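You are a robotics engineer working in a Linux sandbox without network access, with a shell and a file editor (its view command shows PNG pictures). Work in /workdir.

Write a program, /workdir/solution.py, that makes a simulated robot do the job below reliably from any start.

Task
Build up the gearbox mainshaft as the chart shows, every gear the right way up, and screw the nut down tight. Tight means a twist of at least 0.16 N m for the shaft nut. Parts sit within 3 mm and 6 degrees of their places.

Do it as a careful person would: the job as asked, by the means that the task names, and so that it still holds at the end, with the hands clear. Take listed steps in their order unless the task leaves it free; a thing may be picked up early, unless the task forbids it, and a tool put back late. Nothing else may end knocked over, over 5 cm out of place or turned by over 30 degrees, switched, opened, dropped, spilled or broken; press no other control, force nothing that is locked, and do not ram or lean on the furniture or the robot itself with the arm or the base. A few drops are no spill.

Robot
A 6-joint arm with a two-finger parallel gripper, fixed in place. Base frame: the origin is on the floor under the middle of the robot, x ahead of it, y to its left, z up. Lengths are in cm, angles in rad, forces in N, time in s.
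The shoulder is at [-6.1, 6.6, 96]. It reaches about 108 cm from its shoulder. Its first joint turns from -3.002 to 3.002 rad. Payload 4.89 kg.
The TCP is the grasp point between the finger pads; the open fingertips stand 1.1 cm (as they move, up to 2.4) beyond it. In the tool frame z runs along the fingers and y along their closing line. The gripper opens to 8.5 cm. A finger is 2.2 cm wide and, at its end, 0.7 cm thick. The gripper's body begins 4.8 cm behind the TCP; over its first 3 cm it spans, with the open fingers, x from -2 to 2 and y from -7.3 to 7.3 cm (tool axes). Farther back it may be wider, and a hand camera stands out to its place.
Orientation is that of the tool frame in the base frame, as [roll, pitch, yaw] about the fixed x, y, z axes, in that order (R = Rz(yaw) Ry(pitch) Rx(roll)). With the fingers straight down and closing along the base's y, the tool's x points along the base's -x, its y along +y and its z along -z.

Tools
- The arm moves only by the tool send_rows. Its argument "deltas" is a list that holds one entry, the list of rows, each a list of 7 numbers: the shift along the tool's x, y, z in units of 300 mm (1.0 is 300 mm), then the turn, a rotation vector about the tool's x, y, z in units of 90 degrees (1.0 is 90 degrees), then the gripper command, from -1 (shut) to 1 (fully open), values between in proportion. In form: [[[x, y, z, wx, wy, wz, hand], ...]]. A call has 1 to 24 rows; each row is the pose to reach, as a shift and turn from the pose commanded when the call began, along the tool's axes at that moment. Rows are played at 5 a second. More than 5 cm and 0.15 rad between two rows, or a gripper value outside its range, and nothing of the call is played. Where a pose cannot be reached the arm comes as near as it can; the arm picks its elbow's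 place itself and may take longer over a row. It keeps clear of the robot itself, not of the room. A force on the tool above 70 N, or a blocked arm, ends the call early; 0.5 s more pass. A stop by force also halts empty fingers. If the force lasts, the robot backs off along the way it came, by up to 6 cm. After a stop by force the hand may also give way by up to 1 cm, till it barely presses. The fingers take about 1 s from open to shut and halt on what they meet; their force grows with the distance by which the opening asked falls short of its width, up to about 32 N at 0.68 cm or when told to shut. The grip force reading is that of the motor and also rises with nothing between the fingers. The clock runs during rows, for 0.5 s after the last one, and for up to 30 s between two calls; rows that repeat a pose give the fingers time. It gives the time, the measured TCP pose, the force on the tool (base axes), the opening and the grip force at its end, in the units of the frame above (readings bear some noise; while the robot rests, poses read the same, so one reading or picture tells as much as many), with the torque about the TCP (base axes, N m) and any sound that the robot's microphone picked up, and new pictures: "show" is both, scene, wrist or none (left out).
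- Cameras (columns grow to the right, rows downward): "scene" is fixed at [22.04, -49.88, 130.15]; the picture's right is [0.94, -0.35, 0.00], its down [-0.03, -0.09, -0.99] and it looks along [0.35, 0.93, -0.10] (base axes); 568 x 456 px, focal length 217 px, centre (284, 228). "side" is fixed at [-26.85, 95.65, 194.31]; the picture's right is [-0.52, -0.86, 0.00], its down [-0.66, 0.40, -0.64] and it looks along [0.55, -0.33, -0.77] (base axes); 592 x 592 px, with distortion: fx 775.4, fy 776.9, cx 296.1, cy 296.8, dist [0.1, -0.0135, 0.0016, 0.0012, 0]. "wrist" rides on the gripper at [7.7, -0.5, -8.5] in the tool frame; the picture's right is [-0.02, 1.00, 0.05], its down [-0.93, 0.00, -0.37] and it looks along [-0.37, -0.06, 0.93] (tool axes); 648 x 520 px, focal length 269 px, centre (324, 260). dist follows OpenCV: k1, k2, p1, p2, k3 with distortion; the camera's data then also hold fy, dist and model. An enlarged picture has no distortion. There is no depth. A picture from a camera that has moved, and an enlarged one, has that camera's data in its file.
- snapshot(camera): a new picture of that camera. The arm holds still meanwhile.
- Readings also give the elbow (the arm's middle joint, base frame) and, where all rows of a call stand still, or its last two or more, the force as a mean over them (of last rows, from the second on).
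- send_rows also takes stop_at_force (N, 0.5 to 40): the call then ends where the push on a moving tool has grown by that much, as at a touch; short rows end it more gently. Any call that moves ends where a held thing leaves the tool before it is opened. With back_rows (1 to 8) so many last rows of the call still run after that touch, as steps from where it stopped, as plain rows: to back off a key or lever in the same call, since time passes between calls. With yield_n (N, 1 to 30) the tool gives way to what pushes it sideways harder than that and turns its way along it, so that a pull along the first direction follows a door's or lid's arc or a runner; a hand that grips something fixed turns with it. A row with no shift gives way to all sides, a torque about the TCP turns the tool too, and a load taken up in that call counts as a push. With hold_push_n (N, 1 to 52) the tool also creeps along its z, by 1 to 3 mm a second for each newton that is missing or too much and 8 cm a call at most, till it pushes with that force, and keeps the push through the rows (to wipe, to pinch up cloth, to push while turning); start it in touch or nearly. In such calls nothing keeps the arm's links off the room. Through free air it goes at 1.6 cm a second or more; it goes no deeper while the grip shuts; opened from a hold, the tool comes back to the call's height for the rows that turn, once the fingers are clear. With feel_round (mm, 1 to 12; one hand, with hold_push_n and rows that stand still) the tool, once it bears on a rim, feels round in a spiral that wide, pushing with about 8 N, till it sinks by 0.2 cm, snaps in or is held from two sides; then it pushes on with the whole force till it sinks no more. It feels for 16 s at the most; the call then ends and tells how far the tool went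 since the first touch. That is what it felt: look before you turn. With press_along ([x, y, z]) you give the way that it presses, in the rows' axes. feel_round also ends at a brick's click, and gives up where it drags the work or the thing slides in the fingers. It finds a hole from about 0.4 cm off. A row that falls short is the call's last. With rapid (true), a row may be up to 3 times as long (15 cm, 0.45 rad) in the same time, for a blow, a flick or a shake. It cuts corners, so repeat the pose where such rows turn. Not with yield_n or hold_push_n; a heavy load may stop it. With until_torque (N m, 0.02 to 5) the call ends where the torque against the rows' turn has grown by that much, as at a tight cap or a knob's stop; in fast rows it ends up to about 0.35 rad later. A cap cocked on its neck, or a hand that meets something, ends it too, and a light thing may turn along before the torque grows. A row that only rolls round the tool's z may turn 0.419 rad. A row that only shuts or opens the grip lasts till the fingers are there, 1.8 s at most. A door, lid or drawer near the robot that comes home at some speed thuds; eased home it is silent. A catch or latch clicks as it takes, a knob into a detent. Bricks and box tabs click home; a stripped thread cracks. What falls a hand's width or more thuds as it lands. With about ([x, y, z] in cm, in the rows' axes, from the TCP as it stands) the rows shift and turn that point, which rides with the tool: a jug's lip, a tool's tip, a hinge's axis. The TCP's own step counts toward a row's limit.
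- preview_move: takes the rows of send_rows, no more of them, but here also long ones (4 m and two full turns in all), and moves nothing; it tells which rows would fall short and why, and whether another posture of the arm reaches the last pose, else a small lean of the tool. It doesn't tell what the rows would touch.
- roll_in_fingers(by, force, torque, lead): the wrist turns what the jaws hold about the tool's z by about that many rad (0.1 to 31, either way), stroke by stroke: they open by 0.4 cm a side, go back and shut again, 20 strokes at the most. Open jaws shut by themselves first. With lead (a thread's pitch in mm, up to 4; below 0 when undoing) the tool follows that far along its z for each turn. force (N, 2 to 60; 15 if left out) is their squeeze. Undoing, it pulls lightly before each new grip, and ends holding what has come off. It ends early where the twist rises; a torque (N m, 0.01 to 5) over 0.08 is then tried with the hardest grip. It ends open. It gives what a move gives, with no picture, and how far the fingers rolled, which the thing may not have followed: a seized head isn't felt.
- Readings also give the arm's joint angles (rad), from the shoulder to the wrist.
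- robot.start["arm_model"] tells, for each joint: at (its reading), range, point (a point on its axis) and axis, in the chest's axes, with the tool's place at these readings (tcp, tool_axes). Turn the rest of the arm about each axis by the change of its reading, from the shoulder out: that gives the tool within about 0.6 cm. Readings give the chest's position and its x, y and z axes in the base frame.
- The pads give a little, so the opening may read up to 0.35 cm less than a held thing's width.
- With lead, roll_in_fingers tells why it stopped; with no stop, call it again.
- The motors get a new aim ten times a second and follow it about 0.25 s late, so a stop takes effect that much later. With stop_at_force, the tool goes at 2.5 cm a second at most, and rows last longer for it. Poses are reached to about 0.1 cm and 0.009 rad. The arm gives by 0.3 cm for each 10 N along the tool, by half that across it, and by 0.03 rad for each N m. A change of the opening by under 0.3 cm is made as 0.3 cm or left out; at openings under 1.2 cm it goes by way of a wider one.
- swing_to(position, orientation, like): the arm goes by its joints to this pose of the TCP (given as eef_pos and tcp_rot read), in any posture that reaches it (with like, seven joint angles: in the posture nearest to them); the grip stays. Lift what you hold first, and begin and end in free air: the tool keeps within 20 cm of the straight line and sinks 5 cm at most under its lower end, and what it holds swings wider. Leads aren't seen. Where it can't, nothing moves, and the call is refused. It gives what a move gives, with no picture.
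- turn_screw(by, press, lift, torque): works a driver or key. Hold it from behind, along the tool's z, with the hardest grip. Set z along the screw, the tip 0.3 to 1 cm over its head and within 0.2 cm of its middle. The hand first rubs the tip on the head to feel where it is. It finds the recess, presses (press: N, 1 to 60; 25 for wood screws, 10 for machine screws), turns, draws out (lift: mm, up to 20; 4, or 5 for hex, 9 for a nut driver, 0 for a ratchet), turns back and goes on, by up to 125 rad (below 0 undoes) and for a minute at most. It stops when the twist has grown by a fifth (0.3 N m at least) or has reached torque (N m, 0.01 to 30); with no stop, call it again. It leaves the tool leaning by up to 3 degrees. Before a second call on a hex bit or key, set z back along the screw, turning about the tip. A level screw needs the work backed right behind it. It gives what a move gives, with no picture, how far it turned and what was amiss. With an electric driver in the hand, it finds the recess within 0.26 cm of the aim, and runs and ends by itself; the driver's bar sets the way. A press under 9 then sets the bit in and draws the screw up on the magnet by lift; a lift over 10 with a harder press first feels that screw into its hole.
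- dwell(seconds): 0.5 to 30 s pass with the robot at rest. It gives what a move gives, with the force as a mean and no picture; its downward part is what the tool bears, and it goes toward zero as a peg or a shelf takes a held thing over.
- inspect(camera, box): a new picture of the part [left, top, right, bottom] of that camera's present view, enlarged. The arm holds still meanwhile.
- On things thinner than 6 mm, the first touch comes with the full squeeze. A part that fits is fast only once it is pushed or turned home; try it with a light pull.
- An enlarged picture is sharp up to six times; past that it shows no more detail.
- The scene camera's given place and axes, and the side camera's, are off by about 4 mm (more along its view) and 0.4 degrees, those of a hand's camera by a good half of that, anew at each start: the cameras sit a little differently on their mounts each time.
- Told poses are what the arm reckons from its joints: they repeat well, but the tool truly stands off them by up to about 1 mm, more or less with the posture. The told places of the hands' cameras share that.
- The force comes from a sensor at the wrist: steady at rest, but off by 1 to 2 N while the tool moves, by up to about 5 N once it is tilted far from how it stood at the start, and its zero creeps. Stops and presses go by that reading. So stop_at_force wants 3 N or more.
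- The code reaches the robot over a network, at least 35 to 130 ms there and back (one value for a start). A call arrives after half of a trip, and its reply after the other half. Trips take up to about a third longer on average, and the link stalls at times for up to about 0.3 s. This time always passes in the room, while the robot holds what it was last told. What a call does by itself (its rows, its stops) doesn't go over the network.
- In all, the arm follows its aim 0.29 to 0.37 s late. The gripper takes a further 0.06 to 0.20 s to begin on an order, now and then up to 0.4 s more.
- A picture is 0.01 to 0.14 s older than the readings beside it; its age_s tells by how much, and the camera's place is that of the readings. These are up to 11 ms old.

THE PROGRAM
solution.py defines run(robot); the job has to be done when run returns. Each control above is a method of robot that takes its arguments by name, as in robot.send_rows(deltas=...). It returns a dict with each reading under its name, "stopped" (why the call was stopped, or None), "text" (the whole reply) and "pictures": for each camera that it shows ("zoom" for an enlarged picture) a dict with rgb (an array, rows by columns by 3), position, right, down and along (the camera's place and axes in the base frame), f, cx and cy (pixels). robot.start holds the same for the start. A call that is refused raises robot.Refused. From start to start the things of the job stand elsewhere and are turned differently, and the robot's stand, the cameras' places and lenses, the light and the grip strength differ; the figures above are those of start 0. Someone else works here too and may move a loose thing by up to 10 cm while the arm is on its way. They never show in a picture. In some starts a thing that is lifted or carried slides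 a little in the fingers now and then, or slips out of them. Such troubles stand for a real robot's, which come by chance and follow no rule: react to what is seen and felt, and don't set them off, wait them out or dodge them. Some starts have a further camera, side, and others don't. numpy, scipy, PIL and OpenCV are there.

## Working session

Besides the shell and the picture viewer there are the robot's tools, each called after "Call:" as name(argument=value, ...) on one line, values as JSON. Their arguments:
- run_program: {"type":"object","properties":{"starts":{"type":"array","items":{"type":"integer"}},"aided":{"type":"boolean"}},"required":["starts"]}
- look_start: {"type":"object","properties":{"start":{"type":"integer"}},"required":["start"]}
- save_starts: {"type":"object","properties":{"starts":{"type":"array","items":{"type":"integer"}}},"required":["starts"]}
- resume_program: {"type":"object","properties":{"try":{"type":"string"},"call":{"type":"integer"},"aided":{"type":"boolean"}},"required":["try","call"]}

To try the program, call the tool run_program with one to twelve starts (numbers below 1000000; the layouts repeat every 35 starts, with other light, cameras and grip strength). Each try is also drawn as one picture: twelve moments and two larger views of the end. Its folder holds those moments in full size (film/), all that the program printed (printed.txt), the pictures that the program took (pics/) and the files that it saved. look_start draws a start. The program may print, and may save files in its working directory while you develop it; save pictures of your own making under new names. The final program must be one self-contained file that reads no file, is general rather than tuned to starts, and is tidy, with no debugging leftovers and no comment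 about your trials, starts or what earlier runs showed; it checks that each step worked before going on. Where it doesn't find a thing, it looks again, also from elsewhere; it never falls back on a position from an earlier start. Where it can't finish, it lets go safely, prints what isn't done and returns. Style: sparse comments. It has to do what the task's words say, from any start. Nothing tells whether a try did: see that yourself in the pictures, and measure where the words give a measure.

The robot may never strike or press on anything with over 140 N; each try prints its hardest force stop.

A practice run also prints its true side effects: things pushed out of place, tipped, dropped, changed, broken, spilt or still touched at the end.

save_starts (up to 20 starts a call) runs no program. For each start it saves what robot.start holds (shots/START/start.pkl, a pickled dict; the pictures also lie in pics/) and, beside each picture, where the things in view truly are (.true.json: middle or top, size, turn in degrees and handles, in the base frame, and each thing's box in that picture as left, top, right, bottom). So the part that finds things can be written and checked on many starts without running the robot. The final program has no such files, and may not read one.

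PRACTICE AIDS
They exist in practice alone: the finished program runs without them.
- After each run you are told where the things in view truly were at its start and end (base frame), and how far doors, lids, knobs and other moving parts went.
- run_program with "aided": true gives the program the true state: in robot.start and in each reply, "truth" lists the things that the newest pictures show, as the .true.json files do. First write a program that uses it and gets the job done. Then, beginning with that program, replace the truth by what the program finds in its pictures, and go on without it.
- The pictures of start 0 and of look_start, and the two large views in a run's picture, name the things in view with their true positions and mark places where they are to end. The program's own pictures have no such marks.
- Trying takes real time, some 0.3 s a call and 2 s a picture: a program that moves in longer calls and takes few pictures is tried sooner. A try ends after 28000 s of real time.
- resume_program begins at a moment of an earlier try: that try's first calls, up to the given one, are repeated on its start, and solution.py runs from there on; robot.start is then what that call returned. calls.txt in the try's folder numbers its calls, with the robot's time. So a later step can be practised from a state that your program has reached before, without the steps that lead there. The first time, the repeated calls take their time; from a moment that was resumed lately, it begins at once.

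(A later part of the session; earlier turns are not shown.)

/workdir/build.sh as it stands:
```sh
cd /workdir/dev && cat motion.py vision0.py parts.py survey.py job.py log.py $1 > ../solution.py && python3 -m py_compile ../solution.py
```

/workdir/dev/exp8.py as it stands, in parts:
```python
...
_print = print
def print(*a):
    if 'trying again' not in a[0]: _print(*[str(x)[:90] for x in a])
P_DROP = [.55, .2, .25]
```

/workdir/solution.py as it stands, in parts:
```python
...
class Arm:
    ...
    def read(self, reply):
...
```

```bash
cd /workdir && cat dev/vision0.py
```

```text
class View:
    """A picture with its camera; mount is the camera's shift and turn off its told pose, and the shaft may hide things."""

    def __init__(self, picture, mount=np.zeros(6), shaft=None):
        self.shaft = shaft
        self.told = np.array(picture['position'], float), np.column_stack([picture[k] for k in ('right', 'down', 'along')])
        self.f, self.centre = picture['f'], np.array([picture['cx'], picture['cy']])
        self.size = np.array(picture['rgb'].shape[1::-1])
        self.rgb = cv2.GaussianBlur(np.float32(picture['rgb']), (0, 0), 0.7) + 20
        self.adjust(mount)

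    def adjust(self, mount):
        self.eye = self.told[0] + self.told[1] @ mount[:3]
        self.axes = self.told[1] @ Rot.from_rotvec(mount[3:]).as_matrix()

    def project(self, points):
        d = (points - self.eye) @ self.axes
        return self.centre + self.f * d[..., :2] / np.maximum(d[..., 2:], 1e-3)

    def scale(self, points):
        return self.f / np.maximum((points - self.eye) @ self.axes[:, 2], 1.)

    def shows(self, pixels, margin=2):
        return np.all((pixels > margin) & (pixels < self.size - margin), axis=-1)

    def sample(self, pixels):
        flat = np.float32(np.clip(pixels, -9, 9999)).reshape(-1, pixels.shape[-2], 2) - 0.5
        return cv2.remap(self.rgb, flat, None, cv2.INTER_LINEAR, borderMode=cv2.BORDER_REPLICATE).reshape(*pixels.shape[:-1], 3)

    def tones(self, points):
        pixels = self.project(points)
        return np.log(self.sample(pixels)), self.shows(pixels)

    def normals(self, points, tangents):
        pixels = self.project(points)
        way = self.project(points + 0.01 * tangents) - pixels
        return pixels, way[:, ::-1] * [1, -1] / (np.linalg.norm(way, axis=1, keepdims=True) + 1e-9)

    def nearest_edges(self, pixels, normals, reach):
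        """Offset along the normal, and strength, of the likeliest edge within reach of each pixel."""
        steps = np.arange(-int(reach.max()) - 3, int(reach.max()) + 4)
        line = pixels[:, None] + steps[:, None] * normals[:, None]
        strip = sum(self.sample(line + k * normals[:, None, ::-1] * [1, -1]) for k in (-1.2, 0, 1.2)) / 3
        slope = np.linalg.norm(strip[:, 2:] - strip[:, :-2], axis=-1)
        before, here, after = slope[:, :-2], slope[:, 1:-1], slope[:, 2:]
        strength = saturate(here / np.linalg.norm(strip[:, 2:-2], axis=-1)) * (here >= before) * (here > after)
        offset = steps[2:-2] + (after - before) / np.maximum(2 * (2 * here - before - after), 1e-3)
        best = np.arange(len(pixels)), (strength * np.maximum(1 - (offset / reach[:, None]) ** 2, 0)).argmax(1)
        return offset[best], strength[best] * (np.abs(offset[best]) < reach)


def saturate(contrast):
    return contrast ** 2 / (contrast ** 2 + 0.07 ** 2)


def circle(n):
    a = np.arange(n) * 2 * np.pi / n
    return np.c_[np.cos(a), np.sin(a), np.zeros(n)]


class Lathe:
    """A solid of revolution. Its profile runs (radius, height, edge weight) up the bore, over the top and down outside."""

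    def __init__(self, profile, hexagon=False):
        self.profile = np.array(profile, float)
        self.hexagon = hexagon

    def hides(self, points, eye):
        (r, z), (dr, dz) = self.profile[:, :2].T, (np.roll(self.profile, -1, 0) - self.profile)[:, :2].T
        ray = (eye - points) / np.linalg.norm(eye - points, axis=1, keepdims=True)
        rise = np.where(np.abs(ray[:, 2:]) < 1e-4, 1e-4, ray[:, 2:])
        slope = (ray[:, :2] / rise)[:, None]
        start, span = points[:, None, :2] + (z - points[:, 2:])[..., None] * slope, dz[:, None] * slope
        a, b, c = (span ** 2).sum(-1) - dr ** 2 + 1e-12, (start * span).sum(-1) - r * dr, (start ** 2).sum(-1) - r ** 2
        s = (-b + np.array([[[-1]], [[1]]]) * np.sqrt(np.maximum(b * b - a * c, 0))) / a
        return ((b * b > a * c) & (s > 0) & (s < 1) & ((z + s * dz - points[:, 2:]) / rise > 0.04)).any(axis=(0, 2))

    def outline(self, eye, n=72):
        """Visible edge points for an eye in the solid's own frame: points, tangents, weights, profile index."""
        pieces, ring, flats = [], circle(n), circle(12)[1::2]
        for k, ((r, z, weight), (r2, z2, weight2)) in enumerate(zip(self.profile, np.roll(self.profile, -1, 0))):
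            out = flats[(ring @ flats.T).argmax(1)] if self.hexagon and r > 1 else ring
            if weight > 0:
                pieces.append((r * ring / (ring * out).sum(1, keepdims=True) + z * UP, np.cross(UP, out), weight, k))
            if min(weight, weight2) >= 0 and z - z2 > 0.25 and not self.hexagon:
                s = np.linspace(0.1, 0.9, int(np.clip((z - z2) * n / 6, 3, n / 3)))[:, None]
                grazing = (r + (eye[2] - z) * (r2 - r) / (z2 - z)) / (np.hypot(*eye[:2]) + 1e-9)
                for sign in (-1, 1) if abs(grazing) < 0.95 else ():
                    side = heading(np.arctan2(eye[1], eye[0]) + sign * np.arccos(grazing))
                    way = (r2 - r) * side + (z2 - z) * UP
                    pieces.append(((r + 1e-3) * side + z * UP + s * way, way + 0 * s, 1, -1 - k))
        rows = np.vstack([np.c_[p, t, np.full((len(p), 2), (weight, k))] for p, t, weight, k in pieces])
        rows = rows[~self.hides(rows[:, :3], eye)]
        return rows[:, :3], rows[:, 3:6], rows[:, 6], rows[:, 7].astype(int)

    def seen(self, view, p, R, n=72):
        """The outline as far as it lies in the view, with its pixels and their normals."""
        points, tangents, weights, index = self.outline((view.eye - p) @ R, n)
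        pixels, normals = view.normals(p + points @ R.T, tangents @ R.T)
        keep = view.shows(pixels, 4)
        if view.shaft is not None and self is not SHAFT:
            keep &= ~SHAFT.hides(p + points @ R.T - view.shaft, view.eye - view.shaft)
        return points[keep], pixels[keep], normals[keep], weights[keep], index[keep]

    def support(self, view, p, R, shifts, slack):
        """How well the picture's edges bear the outline out, for each of many shifts."""
        points, _, normals, weights, _ = self.seen(view, p, R, 36)
        if not len(points):
            return np.zeros(len(shifts))
        points = p + points @ R.T
        pixels, step = view.project(points + shifts[:, None]), normals * np.maximum(slack * view.scale(points), 1)[:, None]
        a, b = view.sample(pixels - step), view.sample(pixels + step)
        return saturate(np.linalg.norm(a - b, axis=-1) / np.linalg.norm(a + b, axis=-1)) @ weights / weights.sum()

    def fit(self, views, p, R, freedom, reaches, mount=None):
        """Moves the solid till its outline lies on the pictures' edges; with a mount given, the camera too.
        freedom holds the likely size of each shift and turn, along the solid's axes, and of the mount's six."""
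        freedom = np.array(freedom, float)
        free, x = np.flatnonzero(freedom), np.zeros(len(freedom))

        def place(x):
            for view in views if mount is not None else ():
                view.adjust(mount + x[6:])
            return p + R @ x[:3], R @ Rot.from_rotvec(x[3:6]).as_matrix()

        def misses(x):
            at, axes = place(x)
            return np.concatenate([((view.project(at + points @ axes.T) - found) * normals).sum(1) / spread
                                   for view, points, found, normals, spread, _ in matches])

        for reach in reaches:
            matches, total = [], 0
            at, axes = place(x)
            for view in views:
                points, pixels, normals, weights, _ = self.seen(view, at, axes)
                if len(points):
                    window = np.maximum(reach * view.scale(at + points @ axes.T), 1.5)
                    offset, strength = view.nearest_edges(pixels, normals, window)
                    matches.append((view, points, pixels + offset[:, None] * normals, normals, window / 2, weights * strength))
                    total += weights.sum()
            if not matches:
                return p, R, 0., x
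            for _ in range(2):
                miss = misses(x)
                weight = np.concatenate([m[-1] for m in matches]) / (1 + miss ** 2 / 2) ** 2
                J = np.column_stack([(misses(x + 1e-3 * freedom * (np.arange(len(x)) == k)) - miss) / 1e-3 for k in free])
                H = J.T * weight / 10
                x[free] -= freedom[free] * np.linalg.solve(H @ J + np.eye(len(free)), H @ miss + x[free] / freedom[free])
        return *place(x), weight.sum() / total, x


def sheet(centre, half, pitch):
    """A level square of points."""
    steps = np.arange(-round(half / pitch), round(half / pitch) + 1) * pitch
    return centre + np.stack([*np.meshgrid(steps, steps), np.zeros((len(steps),) * 2)], axis=-1)


def annulus(inner, outer, pitch):
    r = np.linalg.norm(sheet(np.zeros(3), outer, pitch), axis=-1)
    kernel = np.float32((r >= inner) & (r <= outer))
    return kernel / kernel.sum()


def spread(image, kernel):
    return cv2.filter2D(np.float32(image), -1, kernel, borderType=cv2.BORDER_CONSTANT)


def spot_plate(views, height):
    """Where a hand-sized red patch lies amid green."""
    points = sheet(np.r_[SHOULDER[:2], height], 115, 1.)
    total = np.zeros(points.shape[:2])
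    for view in views:
        tones, shown = view.tones(points)
        r, g, b = np.moveaxis(tones - np.log(np.median(view.rgb / view.rgb[..., 1:2], axis=(0, 1))), -1, 0)
        red, green = shown & (r - g > 0.25), shown & (2 * g - r - b > 0.1) & (g - r > 0.05)
        around = annulus(11, 18, 1.)
        cover = spread(shown, around) + 0.1
        total += np.maximum(spread(red, annulus(0, 6, 1.)) - 3 * spread(red, around) / cover, 0) * spread(green, around) / cover
    return points[np.unravel_index(total.argmax(), total.shape)] if total.max() > 0.12 else None


def measure_plate(views, guess):
    """Middle of the plate's top and the way of its short side, by where its red ends in each view."""
    corners = np.array([(-1, -1, 0), (1, -1, 0), (1, 1, 0), (-1, 1, 0), (-1, -1, 0)]) * PLATE / 2
    rim = np.vstack([np.linspace(a, b, 12)[1:-1] for a, b in zip(corners, corners[1:])])
    inward = np.repeat([(0, 1, 0), (-1, 0, 0), (0, -1, 0), (1, 0, 0)], 10, axis=0)

    def place(middles, angle, slack):
        score = 0
        for view in views:
            (inner, shown), (outer, _) = (view.tones(middles[:, None] + (rim + step * inward) @ turned(angle).T) for step in (slack, -slack))
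            score += (shown * np.clip((inner - outer) @ [1, -1, 0] / 0.3, -1, 1)).mean(1) / len(views)
        return score.max(), angle, middles[score.argmax()]

    def refine(score, angle, middle):
        for half, rise, pitch, turn, slack in ((2, 4, 0.4, 6, 0.55), (0.6, 1.2, 0.12, 3, 0.2)):
            middles = middle + grid((-half, half), (-half, half), (-rise, rise), pitch=pitch)
            score, angle, middle = max(place(middles, angle + step, slack) for step in np.radians(np.linspace(-turn, turn, 9)))
        return score, angle, middle

    rough = sorted(place(sheet(guess, 6, 0.4).reshape(-1, 3), angle, 0.8) for angle in np.radians(np.arange(0, 180, 6)))
    score, angle, middle = max((refine(*choice) for choice in rough[-5:]), key=lambda choice: choice[0])
    return (middle, heading(angle) * np.sign(heading(angle) @ (middle - SHOULDER))) if score > 0.35 else None


def fit_shaft(wide, close, shaft):
    """The match, the shaft's foot and the camera's mount, from wide and close views from several sides."""
    def misses(x):
        top = shaft + 26 * UP + x[:3]
        for view in close:
            view.adjust(np.r_[x[3:], 0, 0, 0])
        return np.r_[np.ravel([(view.project(top) - seen) / view.scale(top) / 0.08 for view, seen in zip(close, sightings)]), x[3:] / 0.5]

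    fits = []
    for span, reach in ((1.8, 0.4), (1.2, 0.25), (0.6, 0.15)):
        sightings = []
        for view in close:
            shifts = sheet(np.zeros(3), span, 0.05).reshape(-1, 3) @ view.axes.T
            sightings.append(view.project(shaft + 26 * UP + shifts[SHAFT.support(view, shaft, LEVEL, shifts, 0.05).argmax()]))
        x = least_squares(misses, least_squares(misses, np.zeros(6), loss='soft_l1').x, loss='cauchy').x
        mount = np.r_[x[3:], 0, 0, 0]
        shaft, _, match, change = SHAFT.fit(wide + close, shaft + x[:3], LEVEL, [1, 1, 1, 0, 0, 0, 0.25, 0.25, 0.4] + [0.005] * 3,
                                            np.geomspace(reach, 0.04, 20), mount)
        fits.append((match, shaft, mount + change[6:]))
    return max(fits, key=lambda fit: fit[0])


def find_chart(views, shaft, way):
    """Middle of the white card's foot, behind the shaft, and the way it leans."""
    corners = np.array([(-21, 0), (21, 0), (21, 30), (-21, 30), (-21, 0)])
    rim = np.vstack([np.linspace(a, b, 12)[1:-1] for a, b in zip(corners, corners[1:])])
    inward = np.repeat([(0, 1), (-1, 0), (0, -1), (1, 0)], 10, axis=0)

    def place(feet, away, slack):
        face, score = np.array([np.cross(UP, away), 0.49 * away + 0.87 * UP]), 0
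        for view in views:
            (inner, shown), (outer, _) = (view.tones(feet[:, None] + (rim + step * inward) @ face) for step in (slack, -slack))
            score += (shown * np.clip((inner - outer)[..., ::2].mean(-1) / 0.2, -1, 1)).sum(1)
        return score.max(), feet[score.argmax()], away

    foot, away = shaft + 22 * way, way
    for half, pitch, turn, slack in ((36, 0.8, 24, 0.7), (2, 0.2, 4, 0.35)):
        feet = sheet(foot, half, pitch).reshape(-1, 3)
        feet = feet[np.abs((feet - foot) @ way) < 14]
        _, foot, away = max((place(feet, turned(angle) @ away, slack) for angle in np.radians(np.linspace(-turn, turn, 17))),
                            key=lambda choice: choice[0])
    return foot, away


def find_rails(views, shaft, way, things):
    """Ends of the brown strips that run along the given way."""
    points = shaft + 0.7 * UP + sheet(np.zeros(3), 56, 0.2) @ np.array([way, np.cross(UP, way), UP])
    brown = np.zeros(points.shape[:2], bool)
    for view in views:
        tones, shown = view.tones(points)
        warmth = tones[..., 0] - tones[..., 2]
        brown |= shown & (warmth > np.median(warmth[shown]) + 0.2)
    brown &= np.linalg.norm(points - shaft, axis=-1) > 12
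    for thing in sorted(things, key=lambda thing: thing.p[2]):
        covered = np.linalg.norm((points - thing.p)[..., :2], axis=-1) < thing.kind.radius + 0.3 * thing.kind.height + 0.5
        brown[covered] = (thing.p[2] > shaft[2] + 0.6) & (np.abs((points[covered] - thing.p) @ np.cross(UP, way)) < 1.3)
    strips = cv2.morphologyEx(cv2.morphologyEx(np.uint8(brown), cv2.MORPH_CLOSE, np.ones((10, 3))), cv2.MORPH_OPEN, np.ones((7, 25)))
    count, labels = cv2.connectedComponents(strips)
    rails = []
    for spots in (points[labels == k] for k in range(1, count)):
        along = (spots - spots.mean(0)) @ way
        if np.ptp(spots @ np.cross(UP, way)) < 5:
            rails.append([spots.mean(0) + reach * way for reach in (along.min() + 0.8, along.max() - 0.8)])
    return rails
```

```bash
cd /workdir && cat dev/parts.py; cat dev/sec.sh dev/summ.py
```

```text
class Kind:
    """A part's shape, and its grip: width, height of the pads' low corner and of the contact over the foot."""

    def __init__(self, name, profile, grip, teeth=None, hexagon=False, inverted=False):
        self.name, self.grip, self.teeth, self.inverted = name, grip, teeth, inverted
        self.shape = Lathe(profile, hexagon)
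        self.bore, self.radius, self.height = self.shape.profile[:, 0].min(), *self.shape.profile[:, :2].max(0)

    def entry(self, seat):
        """The height at which the bore gets snug, and its play on the shaft just above."""
        if self.bore < 1:
            return 27.55, 0.
        height = 21.7 if self.bore < 1.3 else 14.35 if self.bore < 1.5 else seat + (3.4 if self.bore < 2 else 0.55)
        return height, self.bore - (0.8 if height > 21 else 1.2 if height > 14 else 1.4)


def bore(radius, height, bevel=0.12):
    return [(radius + bevel, 0, 1), (radius, bevel, 0.5), (radius, height - bevel, 0.5), (radius + bevel, height, 1)]


def ring(inner, outer, height, bevel=0.1, seal=()):
    return (bore(inner, height, bevel) + [(r, height, 1) for r in seal] + [(outer, height - 0.03, 1), (outer, 0.03, 0.4)]
            + [(r, 0, 1) for r in seal[::-1]])


def plain_gear(inner, boss, outer):
    return bore(inner, 2.2) + [(boss, 2.18, 1), (boss, 1.2, 0.4), (outer, 1.2, -1), (outer, 0, -1)]


def cone_gear(outer):
    return bore(1.725, 3.4) + [(2.045, 3.4, 1), (2.25, 3.1, 0.3), (2.25, 2.55, 0.3), (2.6, 2.5, -1), (2.6, 2.2, -1),
                               (outer, 2.2, -1), (outer, 0.85, -1), (2.3, 0.85, 0.4), (2.3, 0.02, 1)]


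def mirrored(profile):
    height = max(z for _, z, _ in profile)
    points = [(r, height - z, weight) for r, z, weight in profile]
    return points[3::-1] + points[:3:-1]


HUB = [(1.545, 0.3, 1), (1.425, 0.42, 0.5), (1.425, 1.38, 0.5), (1.545, 1.5, 1), (2.855, 1.5, 0.4), (2.855, 1.68, 0.4),
       (2.97, 1.8, 1), (3.2, 1.8, 1), (3.2, 1.3, 0.3), (3.05, 1.3, -1), (3.05, 0.5, -1), (3.2, 0.5, 0.3), (3.2, 0, 0.4),
       (2.855, 0, -1), (2.855, 0.3, -1)]
KINDS = {kind.name: kind for kind in (
    Kind('large bearing', ring(1.425, 2.9, 1.4, 0.12, (1.905, 2.52)), (5.8, 0.15, 0.8)),
    Kind('thrust washer', ring(1.425, 2.4, 0.4), (4.8, -0.5, 0.2)),
    Kind('gear bush', ring(1.425, 1.7, 3.4, 0.07), (3.4, 0.9, 2.2)),
    Kind('first gear', cone_gear(4.55), (4.5, 2.5, 2.9), teeth=41),
    Kind('baulk ring', bore(2.3, 0.8, 0.1) + [(2.65, 0.77, 1), (2.65, 0.4, -1), (2.65, 0.03, 0.4)], (5.3, 0.1, 0.5)),
    Kind('synchro hub', HUB, (6.4, 0.15, 1.)),
    Kind('second gear', mirrored(cone_gear(3.95)), (7.85, 0.6, 1.9), teeth=35),
    Kind('third gear', plain_gear(1.225, 2., 3.55), (7.05, 0.15, 0.7), teeth=32),
    Kind('wide spacer', ring(1.225, 1.6, 1.6), (3.2, 0.15, 0.9)),
    Kind('fourth gear', plain_gear(1.225, 2., 3.05), (6.05, 0.15, 0.7), teeth=27),
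    Kind('blue shim', ring(1.225, 1.9, 0.4), (3.8, -0.45, 0.2)),
    Kind('small bearing', ring(1.225, 2.35, 1.2, 0.12, (1.7, 1.975)), (4.7, 0.15, 0.7)),
    Kind('narrow spacer', ring(0.825, 1.4, 1.), (2.8, 0.15, 0.6)),
    Kind('fifth gear', plain_gear(0.825, 1.6, 2.55), (5.05, 0.15, 0.7), teeth=23),
    Kind('lock washer', ring(0.825, 1.5, 0.4), (3., -0.3, 0.2)),
    Kind('shaft nut', [(0.82, 0, 0.4), (0.82, 1.3, 1), (1.35, 1.3, 1), (1.35, 0, 0.4)], (2.7, 0.3, 0.8), hexagon=True))}
UPTURNED = [Kind(name, mirrored(KINDS[name].shape.profile.tolist()), grip, KINDS[name].teeth, inverted=True) for name, grip in (
    ('first gear', (4.6, 2.62, 3.)), ('second gear', (7.85, 0.6, 1.55)), ('third gear', (7.05, 0.7, 1.55)),
    ('fourth gear', (6.05, 0.7, 1.55)), ('fifth gear', (5.05, 0.7, 1.55)))]

# The chart's order, with the height over the bench at which each part comes to rest.
CHART = [('large bearing', 4.4), ('thrust washer', 5.8), ('gear bush', 6.2), ('first gear', 6.2), ('baulk ring', 8.75),
         ('synchro hub', 9.3), ('baulk ring', 10.8), ('gear bush', 10.8), ('second gear', 10.8), ('thrust washer', 14.2),
         ('third gear', 14.6), ('wide spacer', 16.8), ('fourth gear', 18.4), ('blue shim', 20.6), ('small bearing', 21.),
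         ('narrow spacer', 22.2), ('fifth gear', 23.2), ('lock washer', 25.4), ('shaft nut', 26.9)]
NUT_HOME, NUT_PITCH, NUT_TORQUE = 26., 1.5, 0.3
SHAFT = Lathe([(0, 28, 0), (0.5, 28, 1), (0.8, 27.55, 0), (0.8, 25.8, 1), (0.8, 22.2, 0.3), (1.2, 21.7, 0), (1.2, 14.6, 0.3),
               (1.4, 14.35, 0), (1.4, 4.4, 0.3), (2, 4.4, -1), (2, 2.5, -1), (3.58, 2.5, 0.3), (3.58, 1.2, -1), (0, 1.2, 0)])
SHAFT_TOP = 28.
PLATE = 12., 15., 1.2
RAIL_TOP = 1.2
LEVEL = np.eye(3)


def turned(angle, tilt=0.):
    return Rot.from_euler('yz', [tilt, angle]).as_matrix()


STANCES = [turned(angle, tilt) for tilt in np.linspace(0, np.pi / 2, 8)
           for angle in np.linspace(0, 2 * np.pi, int(28 * np.sin(tilt)) + 1, endpoint=False)]


class Thing:
    """A part with the place of its foot and its axes; askew if it doesn't lie flat on the bench or on a rail."""

    def __init__(self, kind, p, R=LEVEL, askew=False):
        self.kind, self.p, self.R, self.askew = kind, p, R, askew
        self.match = self.evidence = 0.

    @property
    def middle(self):
        return self.p + self.R[:, 2] * self.kind.height / 2

    def play(self, height, tilt=0.):
        """How far the pose of a part at rest may be off."""
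        tilt = max(tilt, 0.05 * (self.kind.height < 0.5))
        return [1, 1, height + tilt, tilt, tilt, self.kind.shape.hexagon]

    def search(self, view, shifts, slack):
        support = self.kind.shape.support(view, self.p, self.R, shifts, slack)
        self.p, self.match = self.p + shifts[support.argmax()], support.max()
        return self

    def fit(self, view, freedom, reaches):
        self.p, self.R, _, _ = self.kind.shape.fit([view], self.p, self.R, freedom, reaches)
        return self.judge(view)

    def settle(self, view):
        """Refines a rough pose whose tilt is in doubt too."""
        kind, best, shifts = self.kind, self, sheet(np.zeros(3), 0.24, 0.08).reshape(-1, 3) @ view.axes.T
        for step in (0.12, 0.06):
            frames = [best.R @ Rot.from_rotvec(step * way).as_matrix() for way in (0 * UP, *circle(6))]
            frames += [best.R @ turned(angle) for angle in np.radians([15, 30, 45]) if kind.shape.hexagon]
            best = max((Thing(kind, best.middle - R[:, 2] * kind.height / 2, R).search(view, shifts, 0.06) for R in frames), key=lambda thing: thing.match)
        return best.fit(view, best.play(0.6, 0.15), (0.16, 0.12, 0.08, 0.05))

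    def judge(self, view):
        """Sets match, the share of the outline that the picture shows, and evidence, which also grows with its length."""
        kind = self.kind
        _, pixels, normals, weights, index = kind.shape.seen(view, self.p, self.R)
        if len(pixels) < 40:
            self.match = self.evidence = 0.
            return self
        tolerance = np.hypot(0.6, 0.03 * view.scale(self.p))
        offset, _ = view.nearest_edges(pixels, normals, np.full(len(pixels), 2 * tolerance))
        spots = pixels + offset[:, None] * normals
        across, along = (np.linalg.norm(np.log(view.sample(spots + 1.3 * way) / view.sample(spots - 1.3 * way)), axis=-1) / 1.7
                         for way in (normals, normals[:, ::-1] * [1, -1]))
        votes = saturate(np.maximum(across - along, 0)) / (1 + (offset / tolerance) ** 4)
        if kind.teeth and (view.eye - self.p) @ self.R[:, 2] > 15:
            rim = kind.shape.profile[kind.shape.profile[:, 0].argmax(), 1] * UP + (kind.radius - 0.2) * circle(256)
            waves = np.linalg.norm(np.fft.rfft(view.tones(self.p + rim @ self.R.T)[0], axis=0), axis=1) ** 2
            votes, weights = np.r_[votes, min(1., 2 * waves[kind.teeth] / (waves[18:48].sum() + 1e-6))], np.r_[weights, 150]
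        self.match, self.evidence = votes @ weights / weights.sum(), (votes - 0.35) @ weights / 72
        return self


def edge_field(view, points):
    """The edges over a sheet of points, as complex numbers of twice their normal's angle."""
    tones, shown = view.tones(points)
    dy, dx = np.gradient(cv2.GaussianBlur(tones, (0, 0), 0.6), axis=(0, 1))
    slope = (dx + 1j * dy) ** 2
    power = np.abs(slope).sum(-1) + 1e-9
    return shown * slope.sum(-1) / power * saturate(np.sqrt(power))


def round_spots(view, centre, half):
    """Middles of the circles that a square of the bench shows, the plainest first."""
    pitch = 0.06
    points = sheet(centre + 1.8 * UP, half, pitch)
    field, response = edge_field(view, points), 0
    for radius in (0.87, 1.28, 1.48, 1.64, 1.78, 2., 2.35, 2.95):
        x, y, _ = np.moveaxis(sheet(np.zeros(3), radius + 0.08, pitch), -1, 0)
        kernel = annulus(radius - 0.08, radius + 0.08, pitch) * np.exp(2j * np.arctan2(y, x))
        response = np.maximum(response, spread(field.real, kernel.real) + spread(field.imag, kernel.imag))
    peaks = (response > 0.25) & (response == cv2.dilate(response, np.ones((15, 15))))
    return points[peaks][np.argsort(-response[peaks])]


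def identify(view, spot, bench):
    """The part, lying flat on the bench or on a rail, that best explains the view round a spot."""
    ray, shifts = (spot - view.eye) / (spot - view.eye)[2], sheet(np.zeros(3), 0.48, 0.08).reshape(-1, 3)
    things = [Thing(kind, spot + (bench + base + kind.height - spot[2]) * ray - kind.height * UP, turned(angle)).search(view, shifts, 0.05)
              for kind in [*KINDS.values(), *UPTURNED]
              for base in ((0, RAIL_TOP) if kind.height < 0.5 else (0,))
              for angle in (np.radians([0, 15, 30, 45]) if kind.shape.hexagon else (0,))]
    best = max(thing.match for thing in things)
    things = [thing.fit(view, thing.play(0.04), (0.12, 0.08, 0.05)) for thing in things if thing.match >= 0.7 * best]
    return max(things, key=lambda thing: thing.evidence - 0.4 * thing.kind.inverted)


def tumbled(view, name, centres, half):
    """Poses, at any tilt and the likeliest first, that the named part may have in squares round the centres."""
    pitch, margin, found = 0.18, 40, []
    for centre in centres:
        level = centre + 1.5 * UP
        size = 2 * round(half / pitch) + 1
        field = edge_field(view, sheet(level, (size // 2 + margin) * pitch, pitch / 3))
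        maps = np.float32([cv2.dilate(np.maximum((field * 1j ** (-k / 2)).real, 0), annulus(0, 2.3, 1).astype(bool).view(np.uint8))
                           for k in range(8)])[:, ::3, ::3]
        windows = np.lib.stride_tricks.sliding_window_view(maps - 0.5 * np.roll(maps, 4, axis=0), (size, size), axis=(1, 2))
        things, scores = [], []
        for kind, R in itertools.product([kind for kind in (*KINDS.values(), *UPTURNED) if kind.name == name], STANCES):
            p = centre + (kind.radius * abs(R[2, 0]) + kind.height / 2 * R[2, 2]) * UP - kind.height / 2 * R[:, 2]
            points, tangents, weights, _ = kind.shape.outline((view.eye - p) @ R, 36)
            rays = p - view.eye + np.array([points, points + 0.01 * tangents]) @ R.T
            spots = (rays / rays[..., 2:] * (level - view.eye)[2] + view.eye - level) @ [1, 1j, 0] / pitch
            bins = np.int32(np.round(np.angle((spots[1] - spots[0]) * 1j) * 8 / np.pi)) % 8
            rows, columns = np.int32(np.clip(np.round([spots[0].imag, spots[0].real]) + margin, 0, 2 * margin))
            things.append((kind, p, R))
            scores.append(np.tensordot(np.float32(weights), windows[bins, rows, columns], 1) / (weights.sum() + 20))
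        scores = np.array(scores)
        best = scores.max(0)
        for row, column in np.argwhere(best == cv2.dilate(best, np.ones((9, 9)))):
            near = np.s_[max(row - 3, 0):row + 4, max(column - 3, 0):column + 4]
            shifts, local = sheet(np.zeros(3), size // 2 * pitch, pitch)[near].reshape(-1, 3), scores[(..., *near)].reshape(len(things), -1)
            found.append((best[row, column], [Thing(things[k][0], things[k][1] + shifts[local[k].argmax()], things[k][2])
                                              for k in np.argsort(-local.max(1))[:6]]))
    things = [thing.settle(view) for _, group in sorted(found, key=lambda peak: -peak[0])[:2 + len(centres)] for thing in group]
    return sorted(things, key=lambda thing: -thing.evidence)


def locate(views, name, spot, half):
    """Poses of the named part near a spot, by how well two views agree on them."""
    things = []
    for first, second in (views, views[::-1]):
        for rough in tumbled(first, name, [spot], half)[:8]:
            along = np.linspace(-0.1, 0.04, 57)[:, None] * (rough.p - first.eye)
            rough.search(second, along, 0.05)
            p, R, _, _ = rough.kind.shape.fit(views, rough.p, rough.R, rough.play(0.5, 0.15), (0.12, 0.1, 0.08, 0.06, 0.05, 0.04))
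            things.append(min((Thing(rough.kind, p, R, True).judge(view) for view in views), key=lambda thing: thing.evidence))
    return sorted(things, key=lambda thing: -thing.evidence)


def find_held(view, kind, foot, axes):
    """The part between the pads, where it may have slid and tilted."""
    pivot = kind.grip[2] * UP
    shifts = (grid((-0.4, 0.4), (0, 0), (-0.8, 0.8), pitch=0.04) * [2, 1, 1]) @ axes.T
    things = []
    for tilt in np.radians(np.arange(-30, 31, 1.5)):
        R = axes @ turned(0, tilt)
        things.append(Thing(kind, foot + (axes - R) @ pivot, R).search(view, shifts, 0.03))

    def merit(thing):
        return thing.match - 0.1 * np.linalg.norm(thing.p - foot) - 0.3 * abs(thing.R[:, 2] @ axes[:, 0])

    def best(things):
        return max((thing.fit(view, [0.2, 0.05, 0.2, 0, 0.05, 0], (0.15, 0.1, 0.07, 0.05, 0.04, 0.03)) for thing in things), key=merit)

    rough = best(sorted(things, key=merit)[-8:] + things[19:22] + [Thing(kind, foot, axes)])
    return best(Thing(kind, rough.p + step * (rough.p + axes @ pivot - view.eye), rough.R) for step in (-0.03, -0.015, 0, 0.015, 0.03))
# run start part [n]
sed -n "/===== $3/,\$p" /workdir/runs/$1_start$2/log.txt | sed -E 's/T \[[^]]*\] //; s/ g [0-9.]+//; s/stopped in row.*asked.*//' | head -${4:-30} | tail -n +${5:-1} | cut -c1-140
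import sys,re,glob,numpy as np
np.set_printoptions(suppress=True,precision=2,linewidth=220)
what=sys.argv[2]
for f in sorted(glob.glob(f'/workdir/runs/{sys.argv[1]}_*/log.txt')):
    L=open(f).read().split('\n'); out=[]; seat=z=felt=None; n=0
    for l in L:
        m=re.search(r'===== (.*) ([\d.]+)$',l)
        if m: seat=float(m[2])
        m=re.search(r'(sank|STOP) z ([-\d.]+)',l)
        if m: z=float(m[2]); n+=m[1]=='STOP'
        m=re.search(r'felt ([-\d.]+)',l)
        if m: felt=float(m[1])
        m=re.search(r'SEATED \[(.*?)\] m ([\d.]+)',l)
        if m:
            out.append(dict(land=100*(z-seat),seen=100*float(m[1].split()[2]),match=100*float(m[2]),felt=100*(felt or 0),stops=n)[what]); n=0; felt=None
    print(f.split('/')[-2][9:].rjust(5),what,' '.join('%3.0f'%v for v in out))
```

```bash
cd /workdir && python3 - <<'E'
s=open('dev/exp8.py').read()
s=s.replace("def print(*a):\n","def print(*a, **k):\n    if k: return _print(*a, **k)\n")
open('dev/exp8.py','w').write(s)
E
sh build.sh exp8.py && python3 -m pyflakes solution.py 2>&1 | head; ls runs | tail -3; df -h . | tail -1
```

```text
python3.13: No module named pyflakes
014_start24
014_start25
014_start3
/dev/vda        252G  4.1G   78G   5% /
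```

```bash
cd /workdir && cat > dev/lint.py <<'E'
import ast,sys,builtins,symtable,re
src=open(sys.argv[1]).read()
top=symtable.symtable(src,'s','exec')
G={s.get_name() for s in top.get_symbols() if s.is_assigned() or s.is_imported() or s.is_namespace()}
used=set()
def walk(t):
    for s in t.get_symbols():
        n=s.get_name()
        if s.is_global() and s.is_referenced():
            used.add(n)
            if n not in G and not hasattr(builtins,n): print('undefined',n,'in',t.get_name())
        if t.get_type()=='function' and s.is_local() and not s.is_referenced() and n not in('_','self') and not any(n in [x.get_name() for x in c.get_symbols()] for c in t.get_children()): print('unused local',n,'in',t.get_name())
    for c in t.get_children(): walk(c)
walk(top)
print('unused globals',G-used)
tree=ast.parse(src)
attrs={n.attr for n in ast.walk(tree) if isinstance(n,ast.Attribute) and isinstance(n.ctx,ast.Load)}
for c in tree.body:
    if isinstance(c,ast.ClassDef):
        for f in c.body:
            if isinstance(f,ast.FunctionDef) and f.name not in attrs and f.name!='__init__': print('unused method',c.name,f.name)
print('unused attrs',{n.attr for n in ast.walk(tree) if isinstance(n,ast.Attribute) and isinstance(n.ctx,ast.Store)}-attrs)
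E
python3 dev/lint.py solution.py | grep -v "in lambda"
```

```text
unused local pitch in grid
unused local a in hand_points
unused local b in hand_points
unused local ring in hand_points
unused local s in hand_points
unused local foot in put_chart
unused local R0 in send
unused local .0 in genexpr
unused local .0 in genexpr
unused local a in travel
unused local b in travel
unused local .0 in genexpr
unused local .0 in genexpr
unused local at in misses
unused local axes in misses
unused local .0 in genexpr
unused local .0 in genexpr
unused local .0 in genexpr
unused local .0 in genexpr
unused local top in misses
unused local .0 in genexpr
unused local .0 in genexpr
unused local .0 in genexpr
unused local height in mirrored
unused local .0 in genexpr
unused local step in settle
unused local .0 in genexpr
unused local index in judge
unused local .0 in genexpr
unused local bench in identify
unused local ray in identify
unused local shifts in identify
unused local best in identify
unused local .0 in genexpr
unused local name in tumbled
unused local field in tumbled
unused local shifts in tumbled
unused local .0 in genexpr
unused local .0 in genexpr
unused local .0 in genexpr
unused local azimuth in find_shaft
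unused local .0 in genexpr
unused local depths in squares
unused local .0 in genexpr
unused local .0 in genexpr
unused local seat in size_up
unused local .0 in genexpr
unused local .0 in genexpr
unused local known in seek
unused local .0 in genexpr
unused local .0 in genexpr
unused local .0 in genexpr
unused local .0 in genexpr
unused local .0 in genexpr
unused local .0 in genexpr
unused local .0 in genexpr
unused local .0 in genexpr
unused local .0 in genexpr
unused local .0 in genexpr
unused local .0 in genexpr
unused local .0 in genexpr
unused local skip in say
unused local .0 in genexpr
unused local job in patched
unused globals set()
unused attrs set()
```

Call:
run_program(starts=[14], aided=true)

```text
start 14: the program ran to its end; ended at 436 s after 224 calls; force stops 0; side effects: none; picture: runs/015_start14/film.png
truly, at the start (base frame, cm): large bearing middle [78.8, 37.4, 74.5], turned 133.0 degrees; thrust washer middle [35.3, 74.8, 75.2], turned -57.0 degrees; gear bush middle [59.4, 22.4, 75.5], turned 39.0 degrees; first gear middle [55.5, 32.5, 75.5], turned -73.0 degrees; baulk ring middle [40.2, 29.5, 74.2], turned 75.0 degrees; synchro hub middle [32.0, 48.6, 74.7], turned -82.0 degrees; baulk ring middle [57.7, 52.7, 74.2], turned 32.0 degrees; gear bush middle [50.9, 57.3, 75.5], turned -120.0 degrees; second gear middle [40.5, 51.0, 75.5], turned 159.0 degrees; thrust washer middle [30.2, 71.5, 75.2], turned -59.0 degrees; third gear middle [36.1, 64.3, 74.9], turned -83.0 degrees; wide spacer middle [76.8, 22.2, 74.6], turned -110.0 degrees; fourth gear middle [35.2, 38.7, 74.9], turned -167.0 degrees; blue shim middle [20.9, 66.6, 75.2], turned -59.0 degrees; small bearing middle [70.6, 26.6, 74.4], turned -124.0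 degrees; narrow spacer middle [56.3, 8.5, 74.3], turned 38.0 degrees
truly, at the end (base frame, cm): large bearing middle [51.3, 41.6, 78.9], turned 131.0 degrees; thrust washer middle [51.3, 41.6, 79.8], turned -58.0 degrees; gear bush middle [59.4, 22.4, 75.5], turned 39.0 degrees; first gear middle [53.0, 37.8, 79.1], turned -169.0 degrees; baulk ring middle [40.2, 29.5, 74.2], turned 75.0 degrees; synchro hub middle [32.0, 48.6, 74.7], turned -82.0 degrees; baulk ring middle [57.7, 52.7, 74.2], turned 32.0 degrees; gear bush middle [51.3, 41.6, 81.7], turned -83.0 degrees; second gear middle [40.5, 51.0, 75.5], turned 159.0 degrees; thrust washer middle [43.0, 62.0, 74.0], turned -63.0 degrees; third gear middle [36.1, 64.3, 74.9], turned -83.0 degrees; wide spacer middle [76.8, 22.2, 74.6], turned -110.0 degrees; fourth gear middle [35.2, 38.7, 74.9], turned -167.0 degrees; blue shim middle [20.9, 66.6, 75.2], turned -59.0 degrees; small bearing middle [70.6, 26.6, 74.4], turned -124.0 degrees; narrow spacer middle [56.3, 8.5, 74.3], turned 38.0 degrees
Stopped at the first gear: it could not be fitted. Not done: first gear, baulk ring, synch
cpu 84
```

```bash
cd /workdir && sh dev/sec.sh 015 14 'large bearing' 140 | grep -v "  down\|  shut\|  lifted" | cut -c1-130
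```

```text
  92.7 ===== large bearing 4.4
  92.7   grasp lean 44 low 0.15 turn 0 free 1.56 world 44 roll 0 direct
 101.7   look [-0.02  0.03  0.07] m 0.87 true [-0.03 -0.01 -0.05] tilt 0
 109.2 INJECT carry 7 12
 115.6    LOST | F [ 0.3 -1.1  0.3] w 4.8
 115.6 SETBACK it is not in the fingers
 119.6    lost at [ 51.41  41.58 104.33] now true [ 17.39  10.32 -30.53] tilt 180
 119.6 ===== large bearing 4.4
 126.0 note large bearing [68.82 51.94 73.77] tilt 0 m 0.80 e 2.39
 133.3 size_up [68.82 51.94 73.79] large bearing [68.81 51.91 73.76] tilt 0 m 0.79 e 2.35
 133.3 note large bearing [68.81 51.91 73.79] tilt 0 m 0.00 e 0.00
 133.3   grasp lean 46 low 0.15 turn 63 free 1.50 world 46 roll 0 direct
 140.6   look [ 0.   -0.02  0.08] m 0.86 true [-0.02  0.01 -0.07] tilt 180
 153.5   in hand [0.13 0.01 0.05] tilt -0.2 m 0.81 true [0.09 0.08 0.06] tilt 180 
 162.5    sank z 15.33 off [-0.03 -0.04] | F [-0.1 -0.7 -1.2] w 5.79
 162.5   in hand [-0.01 -0.02 -0.02] tilt -0.2 m 0.78 true [-0.03  0.04 -0.02] tilt 180 
 165.0     probe +0.33 at +0.224 [-1.35  0.   -0.11]
 166.4     probe +0.43 at +0.216 [-3.71 -1.03  0.35]
 168.1     probe -0.33 at -0.238 [4.55 0.22 0.37]
 168.1   felt -0.011 play 0.227 of 0.225
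 171.7    sank z 14.74 off [-0.04 -0.05] | F [-0.1 -0.6 -1.1] w 5.79
 176.2    sank z 13.28 off [-0.02 -0.03] | F [-0.  -0.4 -1.1] w 5.79
 182.1    STOP z 4.45 off [-0.02 -0.02] | F [ 0.6 -0.6  2.2] w 5.76 
 186.1   SEATED [-0.04  0.01  0.04] m 0.85 true [-0.04 -0.    0.01] tilt 180
 186.1 ===== thrust washer 5.8
 186.1   grasp lean 44 low -0.50 turn 28 free 0.54 world 44 roll 0 direct
 191.2   look [-0.    0.03  0.07] m 0.94 true [ 0.01 -0.01 -0.02] tilt 0
 198.7 INJECT carry 6 16
 206.0    LOST | F [-0.2 -0.4  0.6] w 3.78
 206.0 SETBACK it is not in the fingers
 209.9    lost at [ 51.17  41.56 104.26] now true [ -8.17  20.44 -30.46] tilt 0
 209.9 ===== thrust washer 5.8
 215.9 note thrust washer [43.03 61.98 73.75] tilt 1 m 0.88 e 1.62
 222.7 size_up [43.03 61.98 73.79] thrust washer [43.01 61.99 73.8 ] tilt 2 m 0.81 e 1.41
 222.7 note thrust washer [43.01 61.99 73.79] tilt 0 m 0.00 e 0.00
 222.7   grasp lean 44 low -0.50 turn 28 free 0.77 world 44 roll 0 direct
 228.2   look [0.   0.02 0.04] m 0.94 true [-0.02 -0.03 -0.  ] tilt 0
 241.2   in hand [-0.16  0.02  0.11] tilt -0.4 m 0.81 true [-0.18 -0.07  0.11] tilt 0 
 249.9    sank z 15.27 off [-0.08  0.07] | F [-0.1 -0.6  0.2] w 4.77
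 249.9   in hand [ 0.02 -0.02  0.  ] tilt -0.6 m 0.83 true [-0.04 -0.02 -0.05] tilt 0 
 252.2     probe +0.33 at +0.253 [-0.44  0.15 -0.24]
 253.5     probe +0.43 at +0.270 [-3.41  0.28 -0.31]
 255.3     probe -0.28 at -0.244 [ 2.39 -0.73 -0.04]
 255.3   felt 0.013 play 0.257 of 0.225
 258.6    sank z 14.71 off [-0.05  0.06] | F [-0.2 -0.4 -0.1] w 4.77
 266.6    STOP z 6.48 off [-0.02  0.01] | F [-0.5 -0.4  0.6] w 4.77 
 270.5   SEATED [-0.01 -0.03  0.06] m 0.87 true [-0.04 -0.    0.01] tilt 0
 270.5 ===== gear bush 6.2
 270.5   grasp lean 44 low 0.90 turn 49 free 2.27 world 44 roll 0 direct
 275.5   look [0.   0.   0.07] m 0.90 true [-0.04  0.06 -0.05] tilt 0
 287.7   in hand [0.06 0.02 0.  ] tilt -0.4 m 0.84 true [ 0.01  0.02 -0.02] tilt 0 
 287.7 INJECT sink 0 1
 299.8    sank z 15.26 off [-0.   -0.01] | F [-0.   0.   0.7] w 2.43
 299.8    LOST | F [-0.   0.   0.7] w 2.43
 299.8 SETBACK it is not in the fingers
 303.8    lost at [51.34 41.6  89.05] now true [-0.04  0.   -9.05] tilt 0
 303.8 ===== gear bush 6.2
 311.4 size_up [51.34 41.6  79.99] gear bush [51.33 41.66 80.  ] tilt 0 m 0.76 e 0.95
 311.4 note gear bush [51.33 41.66 80.  ] tilt 0 m 0.76 e 0.95
 311.4 ===== first gear 6.2
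 311.4   grasp lean 44 low 2.50 turn 14 free 1.30 world 44 roll 0 direct
 318.4   look [ 0.01 -0.    0.02] m 0.86 true [ 0.02 -0.06 -0.  ] tilt 0
 326.0 INJECT carry 3 12
 332.5    LOST | F [ 0.  -0.5  0.1] w 3.52
 332.5 SETBACK it is not in the fingers
 336.4    lost at [ 51.39  41.66 104.32] now true [  1.61  -3.86 -26.92] tilt 101
 336.4 ===== first gear 6.2
 351.8 size_up [40.44 51.33 73.79] first gear [40.47 50.23 73.61] tilt 11 m 0.33 e -0.09
 361.2 size_up [54.57 35.27 73.79] first gear^ [55.24 33.91 78.54] tilt 80 m 0.27 e -0.25
 371.4 size_up [53.   37.81 73.79] first gear^ [52.33 39.26 78.78] tilt 78 m 0.74 e 0.90
 371.4 note first gear [53.74 36.24 79.47] tilt 102 m 0.00 e 0.00
 371.4   grasp lean 46 low 2.50 turn 93 free -0.72 world 57 roll -12 staging
 382.2   look [ 0.03 -0.02 -0.02] m 0.62 true [-0.06  0.07 -0.01] tilt 101
 385.7 SETBACK the hand met something
 385.7 ===== first gear 6.2
 402.1 size_up [54.86 36.09 73.79] first gear^ [52.35 39.3  78.74] tilt 78 m 0.73 e 1.26
 402.1 note first gear [53.75 36.28 79.42] tilt 102 m 0.00 e 0.00
 402.1   grasp lean 30 low 2.50 turn 88 free -0.82 world 73 roll 14 staging
 413.9 SETBACK the arm was stopped
 413.9 ===== first gear 6.2
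 413.9   grasp lean 30 low 2.50 turn 88 free -0.82 world 73 roll 14 staging
 415.9 SETBACK the arm was stopped
 415.9 ===== first gear 6.2
 415.9   grasp lean 30 low 2.50 turn 88 free -0.82 world 73 roll 14 staging
 417.8 SETBACK the arm was stopped
 417.8 ===== first gear 6.2
 417.8   grasp lean 30 low 2.50 turn 88 free -0.82 world 73 roll 14 staging
 419.8 SETBACK the arm was stopped
 419.8 ===== first gear 6.2
 419.8   grasp lean 30 low 2.50 turn 88 free -0.82 world 73 roll 14 staging
 421.8 SETBACK the arm was stopped
 421.8 ===== first gear 6.2
 421.8   grasp lean 30 low 2.50 turn 88 free -0.82 world 73 roll 14 staging
 423.7 SETBACK the arm was stopped
 423.7 ===== first gear 6.2
 423.7   grasp lean 30 low 2.50 turn 88 free -0.82 world 73 roll 14 staging
 425.6 SETBACK the arm was stopped
 425.6 ===== first gear 6.2
 425.6   grasp lean 30 low 2.50 turn 88 free -0.82 world 73 roll 14 staging
 427.6 SETBACK the arm was stopped
 427.6 ===== first gear 6.2
 427.6   grasp lean 30 low 2.50 turn 88 free -0.82 world 73 roll 14 staging
 429.5 SETBACK the arm was stopped
 429.5 ===== first gear 6.2
 429.5   grasp lean 30 low 2.50 turn 88 free -0.82 world 73 roll 14 staging
 431.4 SETBACK the arm was stopped
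 431.4 Traceback (most recent call last):
  File "solution.py", line 1409, in run
    job.fit_part(name, seat, sum(name == other for other, _ in steps))
    ~~~~~~~~~~~~^^^^^^^^^^^^^^^^^^^^^^^^^^^^^^^^^^^^^^^^^^^^^^^^^^^^^^
  File "solution.py", line 1465, in fit_part
    return fit(self, name, seat, count)
  File "solution.py", line 1375, in fit_part
    raise Trouble('it could not be fitted')
<run_path>.Trouble: it could not be fitted
```

```bash
cd /workdir && ls runs/015_start14 runs/015_start14/film; tail -22 runs/015_start14/calls.txt | cut -c1-260
```

```text
runs/015_start14:
calls.txt
film
film.png
keep.pkl
log.txt
pics
printed.txt
solution.py

runs/015_start14/film:
00_0s.png
01_23s.png
02_57s.png
03_73s.png
04_102s.png
05_126s.png
06_162s.png
07_203s.png
08_250s.png
09_300s.png
10_357s.png
11_436s.png
203 382.3 s inspect
204 383.5 s send_rows
205 384.7 s send_rows
206 385.7 s send_rows
207 390.4 s send_rows
208 390.5 s inspect
209 398.2 s send_rows
210 398.3 s inspect
211 402.1 s send_rows
212 402.2 s inspect
213 411.7 s send_rows
214 413.9 s send_rows
215 415.9 s send_rows
216 417.8 s send_rows
217 419.8 s send_rows
218 421.8 s send_rows
219 423.7 s send_rows
220 425.6 s send_rows
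221 427.6 s send_rows
222 429.5 s send_rows
223 431.4 s send_rows
224 435.5 s send_rows
```

View /workdir/runs/015_start14/film.png

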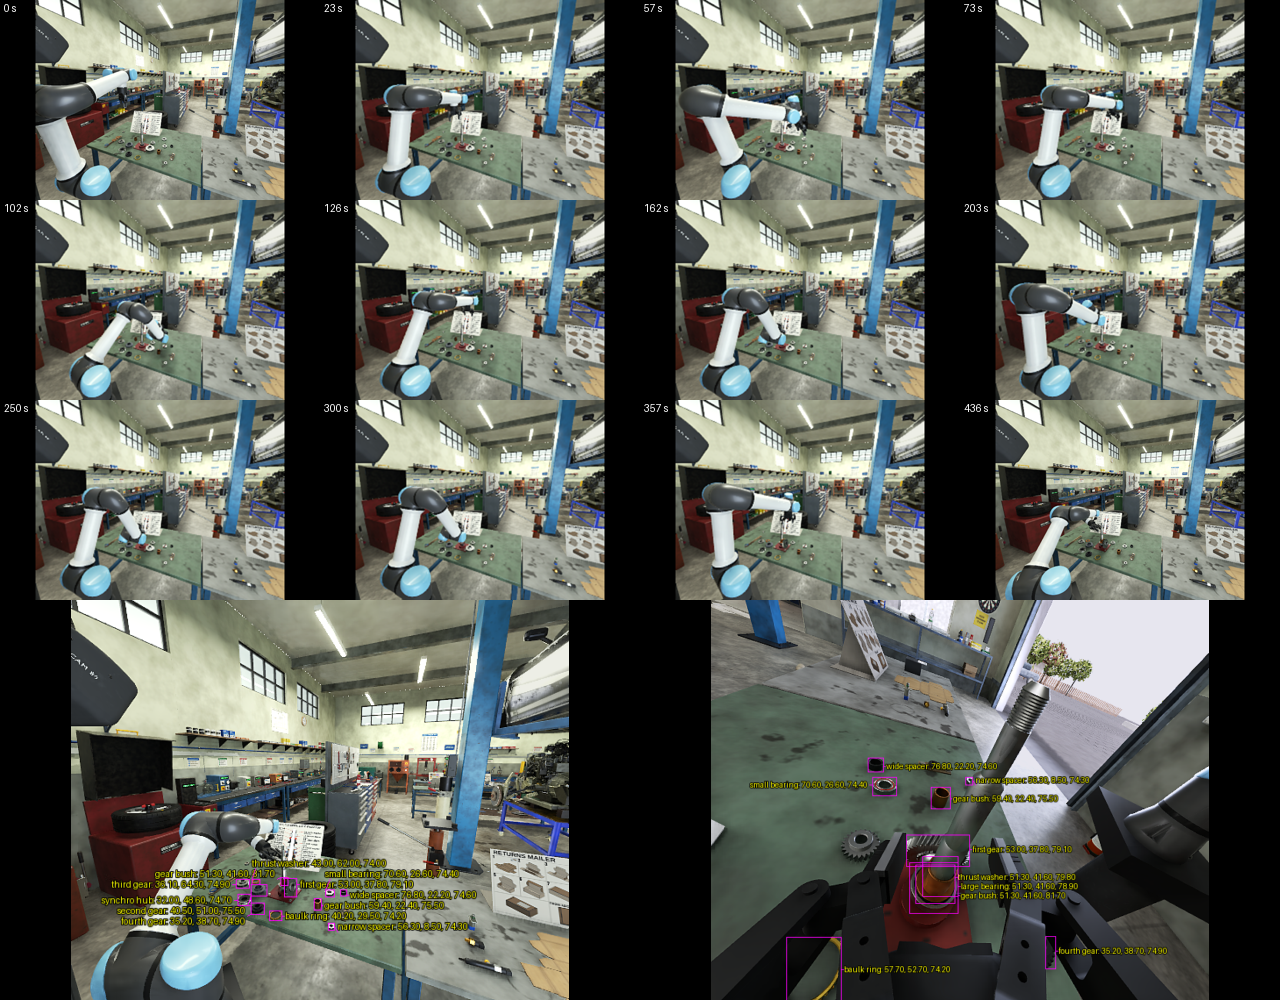

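```bash
cd /workdir && cat > solution.py <<'E'
def run(robot):
    print(robot.start['text'][:900])
E
```

```text
(no output)
```

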